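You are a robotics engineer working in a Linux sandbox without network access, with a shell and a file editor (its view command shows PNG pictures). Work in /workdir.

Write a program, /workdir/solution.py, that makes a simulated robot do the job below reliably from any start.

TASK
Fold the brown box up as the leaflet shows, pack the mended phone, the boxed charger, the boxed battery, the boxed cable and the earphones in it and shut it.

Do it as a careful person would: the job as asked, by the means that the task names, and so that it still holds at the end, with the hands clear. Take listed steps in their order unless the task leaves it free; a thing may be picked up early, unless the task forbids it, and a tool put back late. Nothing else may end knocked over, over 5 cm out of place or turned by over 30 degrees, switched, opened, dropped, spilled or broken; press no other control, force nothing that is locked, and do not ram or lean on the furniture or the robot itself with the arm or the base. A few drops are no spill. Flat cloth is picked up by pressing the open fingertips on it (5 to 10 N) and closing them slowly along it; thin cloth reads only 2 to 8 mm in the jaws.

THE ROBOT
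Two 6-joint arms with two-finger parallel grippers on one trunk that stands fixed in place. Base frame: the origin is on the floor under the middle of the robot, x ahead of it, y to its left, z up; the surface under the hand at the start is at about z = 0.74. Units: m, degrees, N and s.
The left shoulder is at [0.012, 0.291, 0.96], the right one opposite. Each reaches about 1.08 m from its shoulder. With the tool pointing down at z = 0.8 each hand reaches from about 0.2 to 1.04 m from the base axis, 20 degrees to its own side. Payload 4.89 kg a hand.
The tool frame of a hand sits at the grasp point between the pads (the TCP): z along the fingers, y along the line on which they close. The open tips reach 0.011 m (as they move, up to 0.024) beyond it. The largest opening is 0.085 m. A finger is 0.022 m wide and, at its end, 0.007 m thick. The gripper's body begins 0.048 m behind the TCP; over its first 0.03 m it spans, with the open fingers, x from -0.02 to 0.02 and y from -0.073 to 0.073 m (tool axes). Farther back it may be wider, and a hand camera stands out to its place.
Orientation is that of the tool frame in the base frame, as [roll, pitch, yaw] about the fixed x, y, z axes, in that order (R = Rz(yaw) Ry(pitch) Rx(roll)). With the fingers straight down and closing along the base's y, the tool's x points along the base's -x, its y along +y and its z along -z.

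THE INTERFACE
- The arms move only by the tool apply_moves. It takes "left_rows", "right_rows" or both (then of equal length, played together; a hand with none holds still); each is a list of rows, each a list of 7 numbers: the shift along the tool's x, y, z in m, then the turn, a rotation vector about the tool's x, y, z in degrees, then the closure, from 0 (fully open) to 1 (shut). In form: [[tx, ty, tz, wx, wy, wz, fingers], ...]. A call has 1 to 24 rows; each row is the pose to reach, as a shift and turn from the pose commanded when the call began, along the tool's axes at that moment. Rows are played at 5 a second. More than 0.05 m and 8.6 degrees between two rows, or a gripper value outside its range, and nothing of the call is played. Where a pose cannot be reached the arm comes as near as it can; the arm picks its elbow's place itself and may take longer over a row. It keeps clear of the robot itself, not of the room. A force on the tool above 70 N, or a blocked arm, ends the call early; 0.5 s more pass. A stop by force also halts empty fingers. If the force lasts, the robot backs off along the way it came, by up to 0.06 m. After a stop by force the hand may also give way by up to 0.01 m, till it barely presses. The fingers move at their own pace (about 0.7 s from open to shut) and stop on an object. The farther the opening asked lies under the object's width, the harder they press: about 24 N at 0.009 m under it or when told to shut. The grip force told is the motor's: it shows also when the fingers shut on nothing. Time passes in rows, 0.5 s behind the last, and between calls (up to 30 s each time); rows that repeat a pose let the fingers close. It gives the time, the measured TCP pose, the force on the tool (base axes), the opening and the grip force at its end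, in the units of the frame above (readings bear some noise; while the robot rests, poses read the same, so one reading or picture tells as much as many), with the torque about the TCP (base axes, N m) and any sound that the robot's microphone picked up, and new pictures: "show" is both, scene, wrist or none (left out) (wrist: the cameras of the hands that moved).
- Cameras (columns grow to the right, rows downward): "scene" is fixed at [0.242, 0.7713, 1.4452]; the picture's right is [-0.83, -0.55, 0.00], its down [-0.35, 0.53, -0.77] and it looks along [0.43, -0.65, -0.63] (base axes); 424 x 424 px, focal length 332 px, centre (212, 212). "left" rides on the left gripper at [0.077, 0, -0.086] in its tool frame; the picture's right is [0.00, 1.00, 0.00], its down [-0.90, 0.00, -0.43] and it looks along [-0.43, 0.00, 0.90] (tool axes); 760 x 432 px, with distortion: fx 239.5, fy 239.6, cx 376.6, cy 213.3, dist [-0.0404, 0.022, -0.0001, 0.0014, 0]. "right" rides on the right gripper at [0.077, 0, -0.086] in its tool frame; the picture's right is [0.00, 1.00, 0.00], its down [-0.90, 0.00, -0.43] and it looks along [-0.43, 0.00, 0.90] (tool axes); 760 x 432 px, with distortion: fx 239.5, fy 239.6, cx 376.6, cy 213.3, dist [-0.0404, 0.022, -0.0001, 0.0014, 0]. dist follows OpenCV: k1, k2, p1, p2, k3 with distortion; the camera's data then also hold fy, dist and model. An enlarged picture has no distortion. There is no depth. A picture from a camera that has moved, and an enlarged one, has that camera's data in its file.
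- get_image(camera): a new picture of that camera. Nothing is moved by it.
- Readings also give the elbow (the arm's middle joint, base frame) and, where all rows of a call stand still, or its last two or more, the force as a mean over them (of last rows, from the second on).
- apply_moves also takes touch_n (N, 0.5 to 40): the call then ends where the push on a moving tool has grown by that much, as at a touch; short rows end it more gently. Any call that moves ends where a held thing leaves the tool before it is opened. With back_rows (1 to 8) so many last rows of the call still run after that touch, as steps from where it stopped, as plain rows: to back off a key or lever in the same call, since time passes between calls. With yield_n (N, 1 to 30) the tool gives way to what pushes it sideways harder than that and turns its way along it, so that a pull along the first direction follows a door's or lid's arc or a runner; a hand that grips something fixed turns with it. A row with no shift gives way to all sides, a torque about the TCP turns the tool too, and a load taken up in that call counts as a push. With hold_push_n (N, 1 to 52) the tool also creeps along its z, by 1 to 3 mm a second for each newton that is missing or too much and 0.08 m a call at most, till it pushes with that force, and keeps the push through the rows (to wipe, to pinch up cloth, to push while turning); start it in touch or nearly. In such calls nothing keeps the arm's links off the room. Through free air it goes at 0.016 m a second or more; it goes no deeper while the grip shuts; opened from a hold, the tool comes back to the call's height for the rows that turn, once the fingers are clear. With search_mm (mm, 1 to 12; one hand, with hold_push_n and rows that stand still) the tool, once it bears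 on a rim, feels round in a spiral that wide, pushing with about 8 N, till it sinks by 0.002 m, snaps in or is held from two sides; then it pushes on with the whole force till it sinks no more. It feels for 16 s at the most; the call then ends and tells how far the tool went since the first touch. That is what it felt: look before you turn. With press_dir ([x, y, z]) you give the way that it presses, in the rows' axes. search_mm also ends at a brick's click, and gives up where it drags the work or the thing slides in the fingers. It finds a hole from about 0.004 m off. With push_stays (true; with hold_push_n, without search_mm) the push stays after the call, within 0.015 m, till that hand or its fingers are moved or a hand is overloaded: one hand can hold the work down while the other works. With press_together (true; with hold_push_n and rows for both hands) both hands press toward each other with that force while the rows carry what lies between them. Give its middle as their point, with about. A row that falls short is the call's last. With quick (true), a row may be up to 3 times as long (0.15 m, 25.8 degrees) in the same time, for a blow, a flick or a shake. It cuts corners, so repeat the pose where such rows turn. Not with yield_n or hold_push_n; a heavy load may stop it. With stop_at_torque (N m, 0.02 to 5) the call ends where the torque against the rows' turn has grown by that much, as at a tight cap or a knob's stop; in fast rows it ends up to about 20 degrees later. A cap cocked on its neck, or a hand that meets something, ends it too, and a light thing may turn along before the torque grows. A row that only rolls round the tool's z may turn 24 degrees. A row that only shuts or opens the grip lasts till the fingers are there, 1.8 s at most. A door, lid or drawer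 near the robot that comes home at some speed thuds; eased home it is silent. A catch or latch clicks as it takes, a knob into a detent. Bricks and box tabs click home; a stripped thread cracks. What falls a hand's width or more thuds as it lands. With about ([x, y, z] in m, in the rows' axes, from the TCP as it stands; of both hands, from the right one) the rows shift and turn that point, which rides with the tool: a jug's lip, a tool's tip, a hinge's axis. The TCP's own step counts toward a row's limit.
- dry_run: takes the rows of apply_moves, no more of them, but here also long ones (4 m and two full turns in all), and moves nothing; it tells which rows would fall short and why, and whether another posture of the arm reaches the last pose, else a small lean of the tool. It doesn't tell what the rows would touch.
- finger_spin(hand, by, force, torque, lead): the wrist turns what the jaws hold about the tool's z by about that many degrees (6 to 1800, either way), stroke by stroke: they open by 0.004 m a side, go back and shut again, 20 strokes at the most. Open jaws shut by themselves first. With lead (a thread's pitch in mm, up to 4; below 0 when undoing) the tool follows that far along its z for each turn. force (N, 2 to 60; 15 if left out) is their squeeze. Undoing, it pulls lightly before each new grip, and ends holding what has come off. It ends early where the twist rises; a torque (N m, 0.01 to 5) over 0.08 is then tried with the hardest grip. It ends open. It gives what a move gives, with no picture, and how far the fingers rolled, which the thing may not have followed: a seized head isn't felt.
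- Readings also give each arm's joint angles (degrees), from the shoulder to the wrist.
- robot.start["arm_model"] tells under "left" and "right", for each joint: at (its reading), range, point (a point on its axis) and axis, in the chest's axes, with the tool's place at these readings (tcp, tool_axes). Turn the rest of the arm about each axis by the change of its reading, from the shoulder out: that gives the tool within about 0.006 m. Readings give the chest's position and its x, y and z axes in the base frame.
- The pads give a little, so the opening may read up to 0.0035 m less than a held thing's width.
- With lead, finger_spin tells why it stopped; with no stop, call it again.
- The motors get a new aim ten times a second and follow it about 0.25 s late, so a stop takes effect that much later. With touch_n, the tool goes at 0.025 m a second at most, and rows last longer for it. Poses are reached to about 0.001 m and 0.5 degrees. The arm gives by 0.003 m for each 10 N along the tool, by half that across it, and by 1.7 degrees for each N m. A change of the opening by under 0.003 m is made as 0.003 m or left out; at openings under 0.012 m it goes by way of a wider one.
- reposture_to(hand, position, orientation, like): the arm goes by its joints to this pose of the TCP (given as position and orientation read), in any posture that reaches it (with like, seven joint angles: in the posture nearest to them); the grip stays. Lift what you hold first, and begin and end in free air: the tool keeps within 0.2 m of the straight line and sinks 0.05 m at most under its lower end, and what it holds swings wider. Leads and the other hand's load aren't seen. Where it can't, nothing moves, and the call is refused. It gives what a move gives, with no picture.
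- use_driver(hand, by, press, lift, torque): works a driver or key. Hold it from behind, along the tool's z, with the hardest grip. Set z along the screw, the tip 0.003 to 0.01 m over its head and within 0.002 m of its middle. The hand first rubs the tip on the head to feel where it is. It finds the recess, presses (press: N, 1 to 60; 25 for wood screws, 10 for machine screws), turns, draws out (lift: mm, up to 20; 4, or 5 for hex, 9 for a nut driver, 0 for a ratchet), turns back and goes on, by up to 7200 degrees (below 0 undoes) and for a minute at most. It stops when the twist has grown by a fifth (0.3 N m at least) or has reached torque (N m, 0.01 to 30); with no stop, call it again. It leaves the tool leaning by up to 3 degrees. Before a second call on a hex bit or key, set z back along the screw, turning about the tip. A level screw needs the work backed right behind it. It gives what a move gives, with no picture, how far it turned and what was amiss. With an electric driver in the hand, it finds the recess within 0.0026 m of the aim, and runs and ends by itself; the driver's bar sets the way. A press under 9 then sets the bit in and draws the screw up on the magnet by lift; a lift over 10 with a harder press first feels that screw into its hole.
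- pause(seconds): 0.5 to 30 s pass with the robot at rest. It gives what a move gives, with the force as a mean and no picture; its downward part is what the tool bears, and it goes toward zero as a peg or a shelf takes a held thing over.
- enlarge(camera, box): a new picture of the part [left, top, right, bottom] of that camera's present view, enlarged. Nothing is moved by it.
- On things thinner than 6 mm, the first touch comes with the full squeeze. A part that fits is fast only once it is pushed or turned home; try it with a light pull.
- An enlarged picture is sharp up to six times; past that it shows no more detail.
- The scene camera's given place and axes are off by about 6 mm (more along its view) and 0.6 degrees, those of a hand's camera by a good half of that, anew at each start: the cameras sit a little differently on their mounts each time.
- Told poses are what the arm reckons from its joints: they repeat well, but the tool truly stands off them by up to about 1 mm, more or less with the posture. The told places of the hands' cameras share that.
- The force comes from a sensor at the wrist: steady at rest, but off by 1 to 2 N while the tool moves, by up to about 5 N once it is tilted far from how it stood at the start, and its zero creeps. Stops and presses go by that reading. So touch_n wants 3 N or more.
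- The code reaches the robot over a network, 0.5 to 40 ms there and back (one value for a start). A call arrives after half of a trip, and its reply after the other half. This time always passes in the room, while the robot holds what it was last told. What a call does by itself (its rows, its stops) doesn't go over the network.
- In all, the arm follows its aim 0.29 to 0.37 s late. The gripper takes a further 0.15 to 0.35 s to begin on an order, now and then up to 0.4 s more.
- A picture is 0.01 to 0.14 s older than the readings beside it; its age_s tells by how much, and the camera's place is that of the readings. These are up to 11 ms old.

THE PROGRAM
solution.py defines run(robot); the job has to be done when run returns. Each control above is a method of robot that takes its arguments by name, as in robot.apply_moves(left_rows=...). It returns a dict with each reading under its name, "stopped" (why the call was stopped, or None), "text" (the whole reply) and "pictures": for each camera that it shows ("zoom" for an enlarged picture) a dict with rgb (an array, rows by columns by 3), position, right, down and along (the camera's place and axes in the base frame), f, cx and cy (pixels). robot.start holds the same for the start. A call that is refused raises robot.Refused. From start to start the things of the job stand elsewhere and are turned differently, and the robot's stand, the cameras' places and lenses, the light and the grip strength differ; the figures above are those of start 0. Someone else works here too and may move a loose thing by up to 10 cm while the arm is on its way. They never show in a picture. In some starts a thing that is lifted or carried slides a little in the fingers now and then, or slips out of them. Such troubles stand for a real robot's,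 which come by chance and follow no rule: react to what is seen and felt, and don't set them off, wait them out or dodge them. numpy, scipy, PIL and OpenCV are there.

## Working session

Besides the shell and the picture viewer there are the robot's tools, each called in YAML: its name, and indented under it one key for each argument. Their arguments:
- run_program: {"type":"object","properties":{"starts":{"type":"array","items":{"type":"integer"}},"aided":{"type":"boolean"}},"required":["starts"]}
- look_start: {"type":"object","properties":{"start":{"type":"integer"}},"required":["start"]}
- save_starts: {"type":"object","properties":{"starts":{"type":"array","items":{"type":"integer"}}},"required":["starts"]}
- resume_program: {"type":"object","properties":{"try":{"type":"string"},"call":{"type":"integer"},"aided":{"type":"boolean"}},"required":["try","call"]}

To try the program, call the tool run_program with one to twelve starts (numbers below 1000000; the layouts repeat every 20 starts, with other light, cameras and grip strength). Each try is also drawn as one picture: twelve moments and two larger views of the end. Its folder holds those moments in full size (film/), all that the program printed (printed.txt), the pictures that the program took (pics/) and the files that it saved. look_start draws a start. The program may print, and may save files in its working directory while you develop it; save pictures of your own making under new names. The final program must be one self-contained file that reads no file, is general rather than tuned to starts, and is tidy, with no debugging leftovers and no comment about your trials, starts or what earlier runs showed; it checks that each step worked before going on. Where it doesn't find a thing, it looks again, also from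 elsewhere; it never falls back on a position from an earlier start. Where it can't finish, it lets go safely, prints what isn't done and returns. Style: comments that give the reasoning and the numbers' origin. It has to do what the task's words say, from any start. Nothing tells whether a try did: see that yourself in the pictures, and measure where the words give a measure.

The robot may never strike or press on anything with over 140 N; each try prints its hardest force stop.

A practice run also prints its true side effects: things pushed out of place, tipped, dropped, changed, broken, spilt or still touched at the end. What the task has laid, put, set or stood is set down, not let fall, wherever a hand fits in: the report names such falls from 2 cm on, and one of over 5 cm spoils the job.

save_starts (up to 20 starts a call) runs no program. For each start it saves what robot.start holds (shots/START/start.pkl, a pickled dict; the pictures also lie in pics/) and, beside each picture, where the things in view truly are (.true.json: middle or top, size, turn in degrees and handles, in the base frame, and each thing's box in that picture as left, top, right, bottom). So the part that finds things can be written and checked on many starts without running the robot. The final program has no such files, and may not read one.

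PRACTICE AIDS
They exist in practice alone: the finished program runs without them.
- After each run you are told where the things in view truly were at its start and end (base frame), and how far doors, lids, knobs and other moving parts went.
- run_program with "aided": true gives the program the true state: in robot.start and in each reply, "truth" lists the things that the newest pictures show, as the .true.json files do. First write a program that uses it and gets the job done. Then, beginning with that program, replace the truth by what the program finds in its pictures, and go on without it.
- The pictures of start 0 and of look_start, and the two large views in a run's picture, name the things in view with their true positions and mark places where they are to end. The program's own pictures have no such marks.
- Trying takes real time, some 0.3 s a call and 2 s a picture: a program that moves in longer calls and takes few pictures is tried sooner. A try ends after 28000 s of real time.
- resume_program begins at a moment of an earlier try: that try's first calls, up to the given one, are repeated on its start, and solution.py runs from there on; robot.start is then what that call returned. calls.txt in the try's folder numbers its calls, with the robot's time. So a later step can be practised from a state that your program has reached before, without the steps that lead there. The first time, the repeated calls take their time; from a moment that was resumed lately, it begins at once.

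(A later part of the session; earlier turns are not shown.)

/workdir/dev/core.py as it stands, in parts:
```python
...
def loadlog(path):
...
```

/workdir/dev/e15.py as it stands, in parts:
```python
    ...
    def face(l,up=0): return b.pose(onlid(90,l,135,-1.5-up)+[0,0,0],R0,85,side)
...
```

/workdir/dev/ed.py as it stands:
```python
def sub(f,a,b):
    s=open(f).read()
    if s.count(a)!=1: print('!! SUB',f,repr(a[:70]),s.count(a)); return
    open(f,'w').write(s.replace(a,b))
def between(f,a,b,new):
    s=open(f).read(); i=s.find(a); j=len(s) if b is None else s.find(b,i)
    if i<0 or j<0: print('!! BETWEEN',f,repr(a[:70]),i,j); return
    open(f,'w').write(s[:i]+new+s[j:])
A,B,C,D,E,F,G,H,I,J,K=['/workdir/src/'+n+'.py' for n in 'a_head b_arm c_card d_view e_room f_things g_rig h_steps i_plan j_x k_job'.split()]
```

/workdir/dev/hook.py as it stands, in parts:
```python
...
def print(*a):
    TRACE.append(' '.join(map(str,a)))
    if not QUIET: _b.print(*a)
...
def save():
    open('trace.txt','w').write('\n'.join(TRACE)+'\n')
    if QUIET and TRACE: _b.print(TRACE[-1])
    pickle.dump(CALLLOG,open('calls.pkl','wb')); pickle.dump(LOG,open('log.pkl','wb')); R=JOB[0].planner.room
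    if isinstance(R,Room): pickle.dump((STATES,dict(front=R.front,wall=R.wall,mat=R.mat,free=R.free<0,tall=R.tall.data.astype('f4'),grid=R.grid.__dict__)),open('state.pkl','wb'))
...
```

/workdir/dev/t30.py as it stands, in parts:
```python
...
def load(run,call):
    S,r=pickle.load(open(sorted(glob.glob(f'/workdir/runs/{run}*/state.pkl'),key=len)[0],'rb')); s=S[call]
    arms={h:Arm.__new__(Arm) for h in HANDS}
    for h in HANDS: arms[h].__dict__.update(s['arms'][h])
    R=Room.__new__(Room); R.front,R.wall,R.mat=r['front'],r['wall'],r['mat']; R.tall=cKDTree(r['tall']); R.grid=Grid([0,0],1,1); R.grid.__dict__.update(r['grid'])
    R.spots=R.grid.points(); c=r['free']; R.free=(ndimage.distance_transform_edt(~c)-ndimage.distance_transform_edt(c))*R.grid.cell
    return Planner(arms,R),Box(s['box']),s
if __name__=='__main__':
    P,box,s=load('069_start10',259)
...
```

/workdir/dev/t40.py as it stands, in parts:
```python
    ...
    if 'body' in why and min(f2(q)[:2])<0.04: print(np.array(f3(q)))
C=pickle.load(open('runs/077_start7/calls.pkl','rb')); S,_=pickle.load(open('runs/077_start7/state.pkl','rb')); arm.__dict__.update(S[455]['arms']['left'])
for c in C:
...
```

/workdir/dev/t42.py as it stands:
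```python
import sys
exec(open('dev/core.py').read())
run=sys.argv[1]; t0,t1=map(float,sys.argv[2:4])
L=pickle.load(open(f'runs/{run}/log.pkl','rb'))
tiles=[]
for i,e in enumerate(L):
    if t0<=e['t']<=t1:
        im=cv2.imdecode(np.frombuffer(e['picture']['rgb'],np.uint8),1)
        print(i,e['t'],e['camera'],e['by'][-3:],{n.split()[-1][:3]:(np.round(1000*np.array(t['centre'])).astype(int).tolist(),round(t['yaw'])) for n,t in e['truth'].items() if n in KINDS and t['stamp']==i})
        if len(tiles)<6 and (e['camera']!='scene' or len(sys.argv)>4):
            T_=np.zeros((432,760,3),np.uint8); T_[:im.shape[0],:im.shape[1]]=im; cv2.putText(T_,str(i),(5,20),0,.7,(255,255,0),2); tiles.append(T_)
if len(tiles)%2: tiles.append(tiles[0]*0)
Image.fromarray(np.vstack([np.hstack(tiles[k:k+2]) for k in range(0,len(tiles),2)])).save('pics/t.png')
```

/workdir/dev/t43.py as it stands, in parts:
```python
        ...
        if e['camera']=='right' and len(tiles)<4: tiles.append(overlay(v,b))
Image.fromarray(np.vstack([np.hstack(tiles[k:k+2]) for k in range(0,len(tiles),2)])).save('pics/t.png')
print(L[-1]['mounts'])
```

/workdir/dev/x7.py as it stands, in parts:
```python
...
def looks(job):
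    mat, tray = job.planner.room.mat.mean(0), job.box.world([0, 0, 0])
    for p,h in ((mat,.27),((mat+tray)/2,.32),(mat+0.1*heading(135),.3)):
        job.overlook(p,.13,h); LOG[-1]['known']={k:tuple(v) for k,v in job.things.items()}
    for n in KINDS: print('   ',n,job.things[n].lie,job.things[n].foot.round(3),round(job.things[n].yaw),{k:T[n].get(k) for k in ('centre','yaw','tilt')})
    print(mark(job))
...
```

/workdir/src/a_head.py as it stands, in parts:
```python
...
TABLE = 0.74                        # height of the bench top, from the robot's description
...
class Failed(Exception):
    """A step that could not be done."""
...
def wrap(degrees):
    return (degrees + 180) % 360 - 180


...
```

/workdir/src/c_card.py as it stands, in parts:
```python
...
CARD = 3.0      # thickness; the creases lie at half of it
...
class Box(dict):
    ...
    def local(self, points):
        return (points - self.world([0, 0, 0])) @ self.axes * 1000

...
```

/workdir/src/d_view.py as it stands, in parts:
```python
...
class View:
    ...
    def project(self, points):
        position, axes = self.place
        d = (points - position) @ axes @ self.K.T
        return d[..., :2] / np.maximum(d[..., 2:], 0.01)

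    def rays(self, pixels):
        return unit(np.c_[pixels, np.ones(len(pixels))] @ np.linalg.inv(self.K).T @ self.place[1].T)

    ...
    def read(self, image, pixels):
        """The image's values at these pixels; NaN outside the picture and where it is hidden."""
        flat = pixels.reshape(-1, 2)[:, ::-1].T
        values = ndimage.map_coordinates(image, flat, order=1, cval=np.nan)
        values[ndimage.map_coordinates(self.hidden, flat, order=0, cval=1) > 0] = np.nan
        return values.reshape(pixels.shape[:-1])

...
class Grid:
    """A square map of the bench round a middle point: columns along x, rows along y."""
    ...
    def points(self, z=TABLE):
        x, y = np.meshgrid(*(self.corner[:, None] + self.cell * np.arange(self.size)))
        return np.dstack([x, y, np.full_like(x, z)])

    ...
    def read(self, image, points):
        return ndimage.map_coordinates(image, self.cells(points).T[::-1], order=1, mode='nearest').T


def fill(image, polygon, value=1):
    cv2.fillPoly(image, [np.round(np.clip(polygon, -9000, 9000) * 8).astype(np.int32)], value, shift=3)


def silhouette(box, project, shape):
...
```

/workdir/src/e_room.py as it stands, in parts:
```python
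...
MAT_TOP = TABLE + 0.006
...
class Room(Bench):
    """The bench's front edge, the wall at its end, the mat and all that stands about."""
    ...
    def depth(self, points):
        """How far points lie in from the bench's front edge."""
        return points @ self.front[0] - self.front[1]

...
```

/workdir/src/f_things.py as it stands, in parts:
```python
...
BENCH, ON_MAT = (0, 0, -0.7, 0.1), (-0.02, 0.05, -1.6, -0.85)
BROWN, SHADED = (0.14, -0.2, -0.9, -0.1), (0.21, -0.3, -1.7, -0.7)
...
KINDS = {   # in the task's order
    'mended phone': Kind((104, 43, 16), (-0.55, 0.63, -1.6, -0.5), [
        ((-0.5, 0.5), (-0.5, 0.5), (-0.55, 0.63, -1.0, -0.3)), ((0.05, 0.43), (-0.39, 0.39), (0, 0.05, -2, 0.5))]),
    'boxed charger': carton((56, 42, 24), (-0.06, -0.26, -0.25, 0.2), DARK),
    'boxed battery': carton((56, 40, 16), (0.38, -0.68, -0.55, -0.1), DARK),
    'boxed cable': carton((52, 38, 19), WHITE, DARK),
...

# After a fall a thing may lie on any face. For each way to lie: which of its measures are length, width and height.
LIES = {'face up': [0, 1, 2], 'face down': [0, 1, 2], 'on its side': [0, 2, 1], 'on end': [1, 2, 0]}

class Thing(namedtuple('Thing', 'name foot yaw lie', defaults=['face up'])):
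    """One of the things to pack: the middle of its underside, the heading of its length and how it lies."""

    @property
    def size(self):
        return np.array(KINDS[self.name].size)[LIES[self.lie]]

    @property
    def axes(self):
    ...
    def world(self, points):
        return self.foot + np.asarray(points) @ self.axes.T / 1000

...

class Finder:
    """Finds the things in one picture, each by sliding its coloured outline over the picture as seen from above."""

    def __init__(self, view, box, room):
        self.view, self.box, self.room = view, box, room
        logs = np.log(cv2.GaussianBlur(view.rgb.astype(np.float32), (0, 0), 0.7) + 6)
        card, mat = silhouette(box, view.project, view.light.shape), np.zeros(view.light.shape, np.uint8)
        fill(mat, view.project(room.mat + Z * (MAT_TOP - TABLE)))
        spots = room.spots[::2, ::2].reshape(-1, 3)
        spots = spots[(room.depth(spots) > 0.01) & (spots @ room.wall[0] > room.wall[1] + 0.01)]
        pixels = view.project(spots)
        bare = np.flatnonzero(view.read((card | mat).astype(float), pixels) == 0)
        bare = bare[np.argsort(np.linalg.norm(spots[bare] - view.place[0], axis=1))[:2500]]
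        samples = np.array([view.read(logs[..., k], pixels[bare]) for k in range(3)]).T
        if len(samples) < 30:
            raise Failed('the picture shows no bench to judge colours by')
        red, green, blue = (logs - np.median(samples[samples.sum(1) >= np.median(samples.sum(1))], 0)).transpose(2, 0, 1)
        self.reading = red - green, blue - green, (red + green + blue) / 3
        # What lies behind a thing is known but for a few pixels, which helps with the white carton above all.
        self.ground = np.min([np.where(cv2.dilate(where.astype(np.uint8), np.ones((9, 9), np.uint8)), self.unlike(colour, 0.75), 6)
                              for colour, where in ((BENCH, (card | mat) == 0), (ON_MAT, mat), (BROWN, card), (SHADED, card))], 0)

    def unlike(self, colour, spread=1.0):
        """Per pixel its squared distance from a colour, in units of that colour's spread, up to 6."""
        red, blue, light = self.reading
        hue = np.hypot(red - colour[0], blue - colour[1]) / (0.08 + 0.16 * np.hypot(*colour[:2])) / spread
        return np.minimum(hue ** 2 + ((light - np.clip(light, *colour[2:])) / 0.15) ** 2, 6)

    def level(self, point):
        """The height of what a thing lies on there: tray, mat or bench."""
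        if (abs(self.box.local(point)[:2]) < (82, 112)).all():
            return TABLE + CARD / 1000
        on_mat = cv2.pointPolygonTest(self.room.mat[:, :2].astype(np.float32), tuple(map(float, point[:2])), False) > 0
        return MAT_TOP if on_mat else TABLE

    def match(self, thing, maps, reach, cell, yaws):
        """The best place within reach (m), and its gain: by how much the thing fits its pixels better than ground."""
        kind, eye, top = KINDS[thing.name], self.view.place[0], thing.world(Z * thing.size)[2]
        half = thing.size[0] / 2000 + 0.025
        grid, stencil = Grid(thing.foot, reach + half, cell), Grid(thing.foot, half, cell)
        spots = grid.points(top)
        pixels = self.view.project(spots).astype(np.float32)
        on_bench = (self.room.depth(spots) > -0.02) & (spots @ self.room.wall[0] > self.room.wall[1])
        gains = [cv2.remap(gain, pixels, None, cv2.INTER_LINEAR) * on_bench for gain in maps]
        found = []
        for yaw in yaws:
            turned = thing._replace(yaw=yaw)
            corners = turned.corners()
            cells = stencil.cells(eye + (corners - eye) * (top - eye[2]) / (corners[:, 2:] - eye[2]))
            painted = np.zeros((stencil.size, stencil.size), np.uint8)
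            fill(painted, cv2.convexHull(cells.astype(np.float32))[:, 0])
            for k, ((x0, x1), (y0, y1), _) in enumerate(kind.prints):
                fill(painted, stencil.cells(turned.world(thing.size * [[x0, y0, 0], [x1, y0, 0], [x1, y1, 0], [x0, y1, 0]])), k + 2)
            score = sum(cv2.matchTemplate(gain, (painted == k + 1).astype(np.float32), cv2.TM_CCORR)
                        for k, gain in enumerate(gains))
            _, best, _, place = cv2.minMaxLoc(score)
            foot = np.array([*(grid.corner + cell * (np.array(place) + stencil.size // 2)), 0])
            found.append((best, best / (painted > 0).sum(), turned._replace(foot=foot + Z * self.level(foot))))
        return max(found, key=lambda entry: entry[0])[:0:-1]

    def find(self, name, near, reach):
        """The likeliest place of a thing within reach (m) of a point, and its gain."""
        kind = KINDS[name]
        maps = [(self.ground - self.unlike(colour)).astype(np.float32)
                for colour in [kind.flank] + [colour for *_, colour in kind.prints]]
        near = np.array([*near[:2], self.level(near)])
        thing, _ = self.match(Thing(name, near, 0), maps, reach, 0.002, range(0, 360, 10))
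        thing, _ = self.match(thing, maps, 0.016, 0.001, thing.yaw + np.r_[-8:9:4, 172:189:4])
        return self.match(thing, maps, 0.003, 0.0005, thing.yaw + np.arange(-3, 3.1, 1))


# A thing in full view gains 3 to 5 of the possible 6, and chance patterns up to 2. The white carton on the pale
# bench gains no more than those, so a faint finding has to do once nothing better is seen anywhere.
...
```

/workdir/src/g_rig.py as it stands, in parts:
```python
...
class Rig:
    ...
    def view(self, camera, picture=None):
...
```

```bash
cd /workdir && cat runs/089_start25/trace.txt | cut -c1-200; python3 dev/t42.py 089_start25 800 2000 >/dev/null
```

```text
   spot pho:1/1 cha:1/0 bat:0/0 cab:2/-1 ear:1/1
boxed cable margin 0 left
earphones margin -2 right
boxed battery margin 2 left
boxed charger margin 7 right
    mended phone face up [ 0.559 -0.321  0.746] 252 {'centre': [0.558, -0.322, 0.754], 'yaw': -109.0, 'tilt': 0}
    boxed charger on its side [ 0.652 -0.331  0.746] -26 {'centre': [0.651, -0.328, 0.767], 'yaw': -26.0, 'tilt': 90}
    boxed battery on end [ 0.613 -0.429  0.746] -107 {'centre': [0.613, -0.43, 0.774], 'yaw': -49.0, 'tilt': 90}
    boxed cable on its side [ 0.645 -0.21   0.74 ] 9 {'centre': [0.641, -0.208, 0.759], 'yaw': 9.0, 'tilt': 90}
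    earphones on its side [ 0.697 -0.462  0.746] -57 {'centre': [0.697, -0.461, 0.766], 'yaw': -57.0, 'tilt': 90}
#330
boxed cable margin 10 right
earphones margin 13 right
boxed battery margin 16 right
boxed charger margin 22 right
    mended phone face up [ 0.559 -0.321  0.746] 252 {'centre': [0.558, -0.322, 0.754], 'yaw': -109.0, 'tilt': 0}
    boxed charger face down [ 0.652 -0.331  0.746] 94 {'centre': [0.652, -0.331, 0.758], 'yaw': 93.0, 'tilt': 0}
    boxed battery face down [ 0.613 -0.429  0.746] 133 {'centre': [0.612, -0.427, 0.754], 'yaw': -47.0, 'tilt': 0}
    boxed cable face down [ 0.645 -0.21   0.74 ] 69 {'centre': [0.646, -0.21, 0.749], 'yaw': 69.0, 'tilt': 0}
    earphones face down [ 0.697 -0.462  0.746] 123 {'centre': [0.697, -0.461, 0.755], 'yaw': 123.0, 'tilt': 0}
#378
boxed cable margin 15 right
earphones margin 17 right
boxed battery margin -4 right
boxed charger margin 13 left
    mended phone face up [ 0.559 -0.321  0.746] 252 {'centre': [0.558, -0.322, 0.754], 'yaw': -109.0, 'tilt': 0}
    boxed charger on end [ 0.652 -0.331  0.746] -26 {'centre': [0.649, -0.332, 0.774], 'yaw': 73.0, 'tilt': 90}
    boxed battery on its side [ 0.613 -0.429  0.746] 73 {'centre': [0.62, -0.431, 0.766], 'yaw': -107.0, 'tilt': 90}
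    boxed cable on end [ 0.645 -0.21   0.74 ] 39 {'centre': [0.644, -0.21, 0.766], 'yaw': -121.0, 'tilt': 90}
    earphones on end [ 0.697 -0.462  0.746] -27 {'centre': [0.696, -0.462, 0.768], 'yaw': 79.0, 'tilt': 90}
#430
```

```bash
cd /workdir && python3 - <<'E'
exec(open('dev/core.py').read())
L=pickle.load(open('runs/089_start25/log.pkl','rb'))
ims=[cv2.imdecode(np.frombuffer(e['picture']['rgb'],np.uint8),1) for e in L if 'known' in e]
ims=[ims[k] for k in (0,1,6,7)]
Image.fromarray(np.vstack([np.hstack(ims[k:k+2]) for k in (0,2)])).save('pics/t2.png')
E
```

```text
(no output)
```

View /workdir/pics/t2.png

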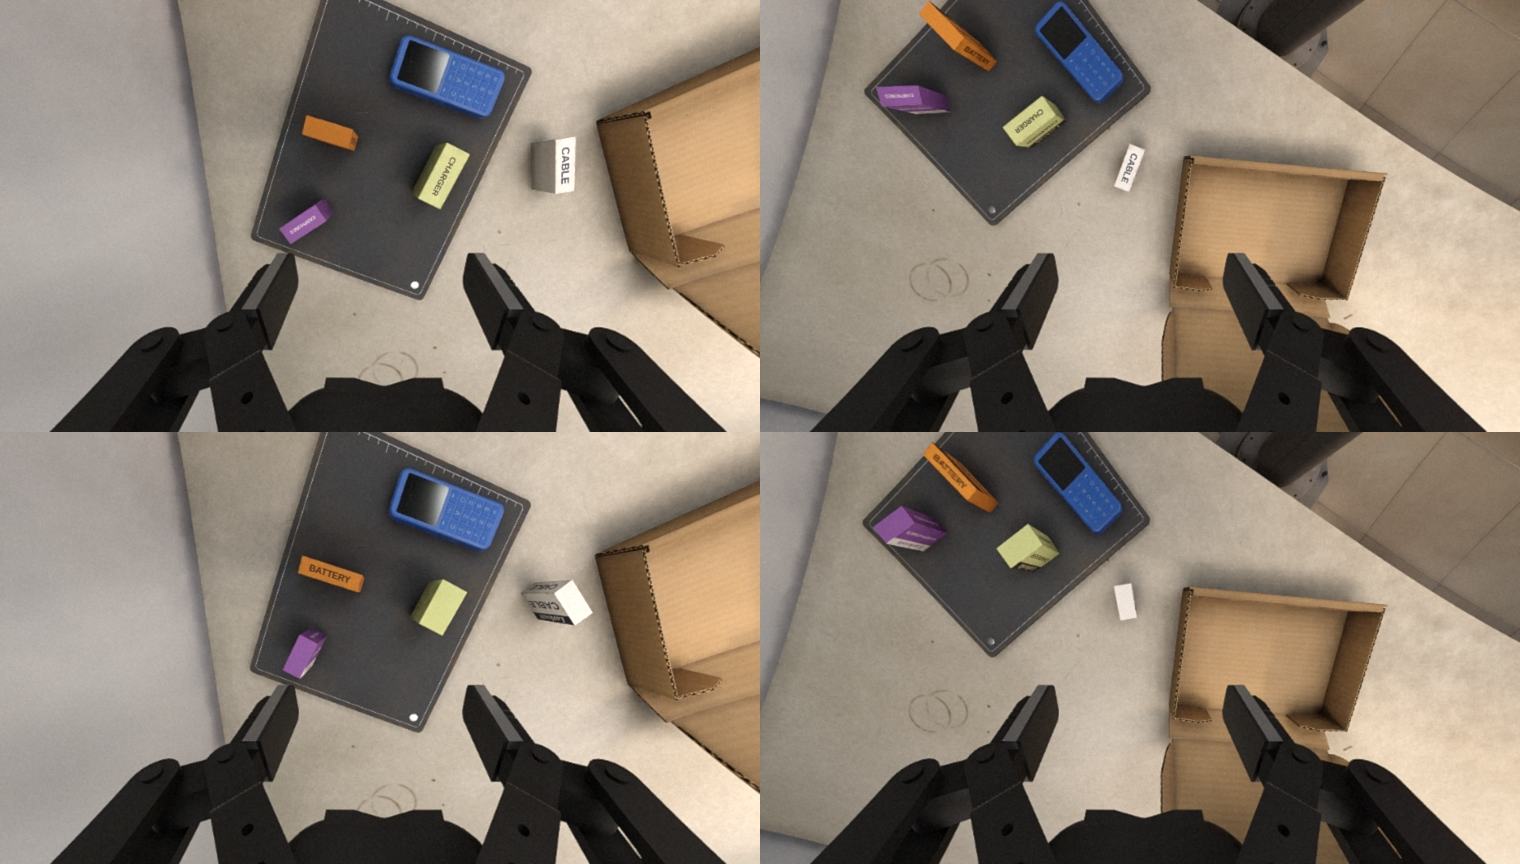

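```bash
cd /workdir && cat > /tmp/e.py <<'E'
exec(open('/workdir/dev/ed.py').read())
between(F,"# After a fall a thing may lie","class Thing",'''# After a fall a thing may lie on any face. For each way to lie: which of its measures are then length, width and
# height, and how many of its prints show on top.
LIES = {'face up': ([0, 1, 2], 4), 'face down': ([0, 1, 2], 1), 'on its side': ([0, 2, 1], 2), 'on end': ([1, 2, 0], 1)}


''')
sub(F,"[LIES[self.lie]]","[LIES[self.lie][0]]")
between(F,"class Finder:","# A thing in full view",'''class Finder:
    """Finds the things in one picture, each by sliding its coloured outline over the picture as seen from above."""

    def __init__(self, view, box, room, things):
        self.view, self.box, self.room, self.things = view, box, room, things
        logs = np.log(cv2.GaussianBlur(view.rgb.astype(np.float32), (0, 0), 0.7) + 6)
        card, mat = silhouette(box, view.project, view.light.shape), np.zeros(view.light.shape, np.uint8)
        fill(mat, view.project(room.mat + Z * (MAT_TOP - TABLE)))
        spots = room.spots[::2, ::2].reshape(-1, 3)
        spots = spots[(room.depth(spots) > 0.01) & (spots @ room.wall[0] > room.wall[1] + 0.01)]
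        pixels = view.project(spots)
        bare = np.flatnonzero(view.read((card | mat).astype(float), pixels) == 0)
        bare = bare[np.argsort(np.linalg.norm(spots[bare] - view.place[0], axis=1))[:2500]]
        samples = np.array([view.read(logs[..., k], pixels[bare]) for k in range(3)]).T
        if len(samples) < 200:
            raise Failed('the picture shows no bench to judge colours by')
        bench = np.median(samples[samples.sum(1) >= np.median(samples.sum(1))], 0)
        red, green, blue = (logs - bench).transpose(2, 0, 1)
        self.reading, self.known = (red - green, blue - green, (red + green + blue) / 3), {}
        # The white carton is no brighter than the bench in full light, but it is than the bench round about it.
        nodes = np.dstack(np.meshgrid(*(np.arange(10, size, 20) for size in card.shape[::-1])))
        around = np.percentile((samples - bench).mean(1)[cKDTree(pixels[bare]).query(nodes, 200)[1]], 70, axis=-1)
        bright = cv2.resize(around.astype(np.float32), card.shape[::-1]) + 0.05
        self.ground = np.min([self.behind(colour, where) for colour, where in (
            (ON_MAT, mat), (BROWN, card), (SHADED, card))] + [np.where(
                cv2.dilate(1 - (card | mat), np.ones((9, 9), np.uint8)), self.unlike(BENCH[:3] + (bright,), 0.75), 6)], 0)

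    def unlike(self, colour, spread=1.0):
        """Per pixel its squared distance from a colour, in units of that colour's spread, up to 6."""
        red, blue, light = self.reading
        hue = np.hypot(red - colour[0], blue - colour[1]) / (0.08 + 0.16 * np.hypot(*colour[:2])) / spread
        return np.minimum(hue ** 2 + ((light - np.clip(light, *colour[2:])) / 0.15) ** 2, 6).astype(np.float32)

    def behind(self, colour, where):
        """The same for what is known to lie in a part of the picture, give or take a few pixels."""
        return np.where(cv2.dilate(where, np.ones((9, 9), np.uint8)), self.unlike(colour, 0.75), 6)

    def explained(self, thing):
        """The same for a thing whose place is known."""
        where = np.zeros(self.view.light.shape, np.uint8)
        fill(where, cv2.convexHull(self.view.project(thing.corners()).astype(np.float32))[:, 0])
        return np.where(cv2.dilate(where, np.ones((5, 5), np.uint8)), np.min(self.maps(thing.name), 0), 6)

    def maps(self, name):
        if name not in self.known:
            self.known[name] = [self.unlike(colour) for colour in [KINDS[name].flank] + [colour for *_, colour in KINDS[name].prints]]
        return self.known[name]

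    def level(self, point):
        """The height of what a thing lies on there: tray, mat or bench."""
        if (abs(self.box.local(point)[:2]) < (82, 112)).all():
            return TABLE + CARD / 1000
        on_mat = cv2.pointPolygonTest(self.room.mat[:, :2].astype(np.float32), tuple(map(float, point[:2])), False) > 0
        return MAT_TOP if on_mat else TABLE

    def match(self, thing, maps, reach, cell, yaws):
        """The best place within reach (m): by how much the thing there fits better than ground in all, and a pixel."""
        prints, eye, top = KINDS[thing.name].prints[:LIES[thing.lie][1]], self.view.place[0], thing.world(Z * thing.size)[2]
        half = (thing.size[0] / 2 + thing.size[2] + 8) / 1000
        grid, stencil = Grid(thing.foot, reach + half, cell), Grid(thing.foot, half, cell)
        spots = grid.points(top)
        pixels = self.view.project(spots).astype(np.float32)
        on_bench = (self.room.depth(spots) > -0.02) & (spots @ self.room.wall[0] > self.room.wall[1])
        gains = [cv2.remap(gain, pixels, None, cv2.INTER_LINEAR) * on_bench for gain in maps[:len(prints) + 1]]
        found = []
        for yaw in yaws:
            turned = thing._replace(yaw=yaw)
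            corners = turned.corners()
            cells = stencil.cells(eye + (corners - eye) * (top - eye[2]) / (corners[:, 2:] - eye[2]))
            painted = np.zeros((stencil.size, stencil.size), np.uint8)
            fill(painted, cv2.convexHull(cells.astype(np.float32))[:, 0])
            for k, ((x0, x1), (y0, y1), _) in enumerate(prints):
                fill(painted, stencil.cells(turned.world(thing.size * [[x0, y0, 0], [x1, y0, 0], [x1, y1, 0], [x0, y1, 0]])), k + 2)
            score = sum(cv2.matchTemplate(gain, (painted == k + 1).astype(np.float32), cv2.TM_CCORR)
                        for k, gain in enumerate(gains))
            _, best, _, place = cv2.minMaxLoc(score)
            foot = np.array([*(grid.corner + cell * (np.array(place) + stencil.size // 2)), 0])
            found.append(Finding(best * (cell / (eye[2] - top)) ** 2, best / (painted > 0).sum(), turned._replace(foot=foot + Z * self.level(foot))))
        return max(found, key=lambda finding: finding.score)

    def find(self, name, near, reach, lies=LIES):
        """The likeliest place of a thing within reach (m) of a point, for each of these ways to lie."""
        ground = np.min([self.ground] + [self.explained(thing) for thing in self.things.values() if thing.name != name], 0)
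        maps = [(ground - unlike).astype(np.float32) for unlike in self.maps(name)]
        near = np.array([*near[:2], self.level(near)])
        found = []
        for lie in lies:
            thing = self.match(Thing(name, near, 0, lie), maps, reach, 0.002, range(0, 360 if lie == 'face up' else 180, 10)).thing
            thing = self.match(thing, maps, 0.016, 0.001, thing.yaw + np.r_[-8:9:4, 172:189:4]).thing
            found.append(self.match(thing, maps, 0.003, 0.0005, thing.yaw + np.arange(-3, 3.1, 1)))
        return found


Finding = namedtuple('Finding', 'score gain thing')
''')
E
python3 /tmp/e.py; cat > dev/t46.py <<'E'
import sys
exec(open('dev/core.py').read()); import t30
def room_of(path):
    S,r=pickle.load(open(path+'/state.pkl','rb')); R=Room.__new__(Room); R.front,R.wall,R.mat=r['front'],r['wall'],r['mat']; R.grid=Grid([0,0],1,1); R.grid.__dict__.update(r['grid']); R.spots=R.grid.points(); return R
def truething(n,t):
    s=np.array(KINDS[n].size); tilt=t.get('tilt',0); h=t['centre'][2]
    if tilt>160: lie='face down'
    elif tilt<20: lie='face up'
    else: lie=min(('on its side','on end'),key=lambda l:min(abs(h-z-s[LIES[l][0]][2]/2000) for z in (TABLE,MAT_TOP)))
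    th=Thing(n,np.array(t['centre']),t['yaw'],lie); return th._replace(foot=th.foot-Z*th.size[2]/2000)
def cases(path,every=1):
    L,arms=loadlog(path); R=room_of(path); k=0
    for i,e in enumerate(L):
        if e['camera']!='scene' and ('overlook' in e['by'] or 'pick' in e['by'] or e['by'][-1]=='bring'):
            k+=1
            if k%every: continue
            v=e['view']; eye,ax=v.place; d=v.rays(np.array([[378,150.]]))[0]; near=eye+d*(TABLE-eye[2])/d[2]
            T={n:truething(n,e['truth'][n]) for n in KINDS if n in e['truth']}
            if 'known' in e: T={n:t._replace(yaw=e['known'][n][2]) if t.lie=='on end' else t for n,t in T.items()}
            yield i,e,v,R,near,T
if __name__=='__main__':
    out=[]
    for path in sys.argv[2:]:
        for i,e,v,R,near,T in cases(path,int(sys.argv[1])):
            f=Finder(v,e['box'],R,T)
            for n,t in T.items():
                px=v.project(t.corners()); vis=np.isfinite(v.read(v.light,px)).mean() if np.linalg.norm(t.foot-near)<0.22 else -1
                t0=time.process_time(); F_=f.find(n,near,0.24)
                out.append(dict(path=path,i=i,by=e['by'][-1],name=n,lie=t.lie,vis=vis,cpu=time.process_time()-t0,z=t.foot[2],far=np.linalg.norm((t.foot-v.place[0])[:2]),
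                    F=[(q.thing.lie,q.score*1000,q.gain,1000*np.linalg.norm((q.thing.foot-t.foot)[:2]),wrap(2*(q.thing.yaw-t.yaw))/2) for q in F_]))
        pickle.dump(out,open(f'/tmp/t46_{os.path.basename(sys.argv[2])}.pkl','wb'))
E
cat > dev/t47.py <<'E'
import pickle,glob,sys,numpy as np
O=[o for f in sys.argv[1:] for o in pickle.load(open(f,'rb'))]
for o in O:
    print(o['path'][-11:],o['i'],o['name'][-7:],o['lie'],f"v{o['vis']:.1f} far{o['far']:.2f} {o['cpu']:.1f}s",' | '.join(f"{s:.0f} {g:.1f} e{e:.0f}/{y:.0f}" for l,s,g,e,y in o['F']))
E
time python3 dev/t46.py 1 runs/089_start25 && python3 dev/t47.py /tmp/t46_089_start25.pkl
```

```text
089_start25 0 d phone face up v1.0 far0.10 0.7s 325 4.0 e1/1 | 234 2.9 e1/1 | 82 1.5 e35/26 | 152 2.4 e27/8
089_start25 0 charger face up v1.0 far0.06 0.7s 205 4.7 e1/0 | 166 3.8 e2/0 | 154 4.9 e5/-3 | 165 5.8 e5/-2
089_start25 0 battery face up v1.0 far0.05 0.6s 167 4.4 e0/0 | 125 3.3 e2/1 | 98 4.6 e4/7 | 95 4.9 e7/14
089_start25 0 d cable face up v1.0 far0.10 0.6s 173 4.4 e2/1 | 147 3.8 e1/2 | 136 4.5 e8/1 | 142 4.8 e9/5
089_start25 0 rphones face up v1.0 far0.09 0.6s 183 5.4 e1/1 | 135 3.9 e1/2 | 136 5.2 e10/1 | 135 5.2 e11/2
089_start25 1 d phone face up v1.0 far0.10 0.7s 326 4.0 e1/1 | 234 2.9 e1/1 | 83 1.6 e35/27 | 163 2.5 e28/-4
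089_start25 1 charger on its side v1.0 far0.06 0.6s 148 3.2 e12/1 | 117 2.6 e0/-1 | 190 5.2 e1/0 | 148 4.6 e4/0
089_start25 1 battery on end v1.0 far0.05 0.6s 40 0.8 e358/30 | 0 0.0 e240/66 | 68 3.4 e1/1 | 87 4.9 e1/1
089_start25 1 d cable on its side v1.0 far0.18 0.6s 38 0.8 e202/-12 | 21 0.5 e22/6 | 44 1.1 e1/0 | 34 0.8 e8/12
089_start25 1 rphones on its side v0.9 far0.09 0.5s 45 1.3 e9/-7 | 47 1.4 e8/25 | 120 5.4 e1/-3 | 117 5.3 e0/-3
089_start25 2 d phone face up v0.9 far0.14 0.7s 219 4.1 e1/1 | 157 2.9 e1/1 | 69 1.9 e44/34 | 146 4.1 e46/30
089_start25 2 charger on its side v1.0 far0.13 0.6s 131 3.7 e12/-1 | 114 3.3 e10/-4 | 158 5.4 e0/-3 | 125 4.6 e4/-1
089_start25 2 battery on end v-1.0 far0.23 0.6s 46 1.5 e30/6 | 23 0.7 e30/16 | 97 4.6 e8/2 | 112 4.9 e0/-1
089_start25 2 d cable on its side v1.0 far0.01 0.6s 52 1.9 e253/61 | 28 1.2 e9/1 | 35 2.7 e1/0 | 29 2.8 e5/-1
089_start25 2 rphones on its side v-1.0 far0.27 0.5s 0 0.0 e261/14 | 0 0.0 e481/52 | 122 5.0 e1/2 | 114 4.9 e2/-2
089_start25 3 d phone face up v1.0 far0.01 0.7s 244 4.1 e1/0 | 216 3.7 e1/1 | 59 2.2 e43/33 | 104 5.1 e18/26
089_start25 3 charger on its side v1.0 far0.09 0.6s 112 3.1 e6/0 | 88 2.5 e6/5 | 150 5.7 e1/0 | 133 5.3 e4/-2
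089_start25 3 battery on end v1.0 far0.12 0.6s 52 1.5 e13/13 | 43 1.3 e15/31 | 95 4.0 e8/6 | 120 4.9 e1/0
089_start25 3 d cable on its side v1.0 far0.13 0.6s 59 1.8 e120/62 | 30 0.9 e18/2 | 36 1.4 e2/5 | 32 1.3 e1/-3
089_start25 3 rphones on its side v1.0 far0.19 0.6s 47 1.6 e16/7 | 48 1.6 e16/16 | 120 5.2 e1/-3 | 120 5.2 e1/-4
089_start25 4 d phone face up v1.0 far0.10 0.7s 328 4.0 e0/1 | 237 2.9 e1/1 | 83 1.6 e35/26 | 157 2.5 e26/8
089_start25 4 charger face up v1.0 far0.06 0.6s 207 4.7 e1/1 | 169 3.8 e3/-1 | 165 5.1 e6/3 | 171 5.7 e6/4
089_start25 4 battery face up v1.0 far0.05 0.6s 162 4.2 e0/0 | 124 3.2 e1/1 | 119 4.9 e1/0 | 107 4.9 e1/-2
089_start25 4 d cable face up v1.0 far0.18 0.6s 64 1.6 e1/-1 | 57 1.4 e2/-4 | 60 1.6 e4/-19 | 59 1.7 e12/-10
089_start25 4 rphones face up v1.0 far0.10 0.6s 180 5.3 e0/0 | 131 3.9 e1/1 | 104 4.4 e8/-9 | 107 4.7 e9/-10
089_start25 5 d phone face up v0.9 far0.14 0.7s 219 4.0 e1/1 | 157 2.9 e2/1 | 68 1.8 e45/35 | 152 4.1 e46/40
089_start25 5 charger face up v1.0 far0.13 0.6s 163 5.0 e1/1 | 139 4.3 e2/0 | 121 4.6 e6/-12 | 133 5.4 e11/-8
089_start25 5 battery face up v1.0 far0.22 0.6s 146 4.4 e1/0 | 132 4.0 e0/0 | 118 3.9 e11/13 | 123 4.3 e18/-2
089_start25 5 d cable face up v1.0 far0.02 0.6s 53 1.9 e253/1 | 43 1.9 e2/2 | 34 2.5 e2/1 | 32 2.8 e2/-8
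089_start25 5 rphones face up v-1.0 far0.27 0.5s 153 5.3 e1/-2 | 123 4.2 e1/1 | 92 3.7 e15/8 | 79 3.5 e18/-2
089_start25 6 d phone face up v1.0 far0.01 0.7s 243 4.1 e1/0 | 216 3.7 e1/1 | 57 2.1 e43/24 | 104 5.1 e18/26
089_start25 6 charger face up v1.0 far0.09 0.6s 181 4.9 e1/1 | 149 4.0 e1/0 | 149 4.8 e3/-1 | 135 4.9 e4/4
089_start25 6 battery face up v1.0 far0.12 0.6s 144 4.4 e1/0 | 126 3.8 e1/0 | 100 4.5 e6/8 | 103 5.3 e10/-2
089_start25 6 d cable face up v1.0 far0.13 0.6s 59 1.8 e121/2 | 51 1.7 e7/3 | 38 1.8 e7/2 | 49 2.2 e7/12
089_start25 6 rphones face up v1.0 far0.20 0.5s 157 5.2 e1/0 | 119 3.9 e1/0 | 90 3.5 e9/-14 | 88 3.9 e14/-3
089_start25 7 d phone face up v1.0 far0.10 0.7s 323 4.0 e1/1 | 231 2.8 e1/1 | 82 1.6 e35/27 | 161 2.5 e28/-4
089_start25 7 charger on end v1.0 far0.06 0.6s 126 2.7 e16/-2 | 97 2.2 e5/2 | 140 3.8 e5/-2 | 176 5.5 e1/0
089_start25 7 battery on its side v1.0 far0.05 0.6s 40 0.7 e363/-86 | 0 0.0 e190/9 | 92 4.7 e1/0 | 65 3.8 e7/-1
089_start25 7 d cable on end v1.0 far0.18 0.6s 37 0.7 e203/-36 | 22 0.5 e29/-21 | 46 1.1 e16/-2 | 51 1.3 e2/2
089_start25 7 rphones on end v0.9 far0.10 0.5s 58 1.7 e12/-14 | 66 1.9 e10/-26 | 121 5.1 e2/-5 | 126 5.3 e1/-2
089_start25 8 d phone face up v0.9 far0.14 0.7s 219 4.0 e1/1 | 157 2.9 e1/1 | 69 1.8 e43/40 | 147 4.1 e45/30
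089_start25 8 charger on end v1.0 far0.13 0.6s 117 3.3 e13/-14 | 113 3.2 e10/-2 | 124 4.3 e6/-14 | 156 5.4 e0/-5
089_start25 8 battery on its side v-1.0 far0.23 0.6s 46 1.5 e17/6 | 27 0.9 e18/19 | 112 5.0 e1/-1 | 109 4.5 e8/-6
089_start25 8 d cable on end v1.0 far0.02 0.6s 52 1.9 e254/31 | 20 0.9 e11/0 | 29 2.2 e7/0 | 30 2.8 e1/1
089_start25 8 rphones on end v-1.0 far0.27 0.5s 0 0.0 e201/24 | 0 0.0 e260/16 | 87 4.2 e2/-42 | 82 3.2 e5/-72
089_start25 9 d phone face up v1.0 far0.01 0.7s 244 4.1 e1/0 | 217 3.7 e1/0 | 60 2.2 e43/33 | 106 5.2 e19/26
089_start25 9 charger on end v0.9 far0.08 0.6s 101 2.8 e8/-1 | 81 2.3 e8/0 | 120 4.5 e6/-2 | 142 5.7 e1/-2
089_start25 9 battery on its side v1.0 far0.13 0.6s 66 1.9 e12/-3 | 43 1.3 e9/25 | 129 5.1 e1/-1 | 106 4.4 e7/-2
089_start25 9 d cable on end v1.0 far0.13 0.6s 59 1.8 e122/30 | 20 0.7 e24/0 | 26 1.3 e14/1 | 27 1.4 e4/3
089_start25 9 rphones on end v1.0 far0.20 0.6s 56 1.8 e18/-13 | 63 2.1 e16/-26 | 115 4.7 e3/-4 | 122 4.9 e0/-2
real	0m31.128s
user	0m31.325s
sys	0m0.228s
```

```bash
cd /workdir && cat > dev/t48.py <<'E'
import sys
exec(open('dev/t46.py').read().split("if __name__")[0])
rows=[]
for spec in sys.argv[1:]:
    run,idx=spec.split(':')
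    for i,e,v,R,near,T in cases('runs/'+run):
        if i!=int(idx): continue
        f=Finder(v,e['box'],R,T); n='boxed cable'; F_=f.find(n,near,0.24)
        ground=np.min([f.ground]+[f.explained(t) for t in T.values() if t.name!=n],0)
        im=v.rgb.copy()
        for q,c in zip(F_ if isinstance(F_,list) else [F_],((255,0,0),(0,255,0),(0,0,255),(255,255,0))): cv2.polylines(im,[v.project(q.thing.corners()[[1,3,7,5]]).astype('i4')],True,c)
        g=ground-f.maps(n)[1]; d=ground-f.maps(n)[3]
        vis=np.dstack([np.clip(g,0,6)*42,np.clip(d,0,6)*42,np.clip(ground,0,6)*25]).astype('u1')
        rows.append(np.hstack([im,vis]))
Image.fromarray(np.vstack(rows)).save('pics/t.png')
E
python3 dev/t48.py 089_start25:5 089_start25:6 089_start25:4
```

```text
(no output)
```

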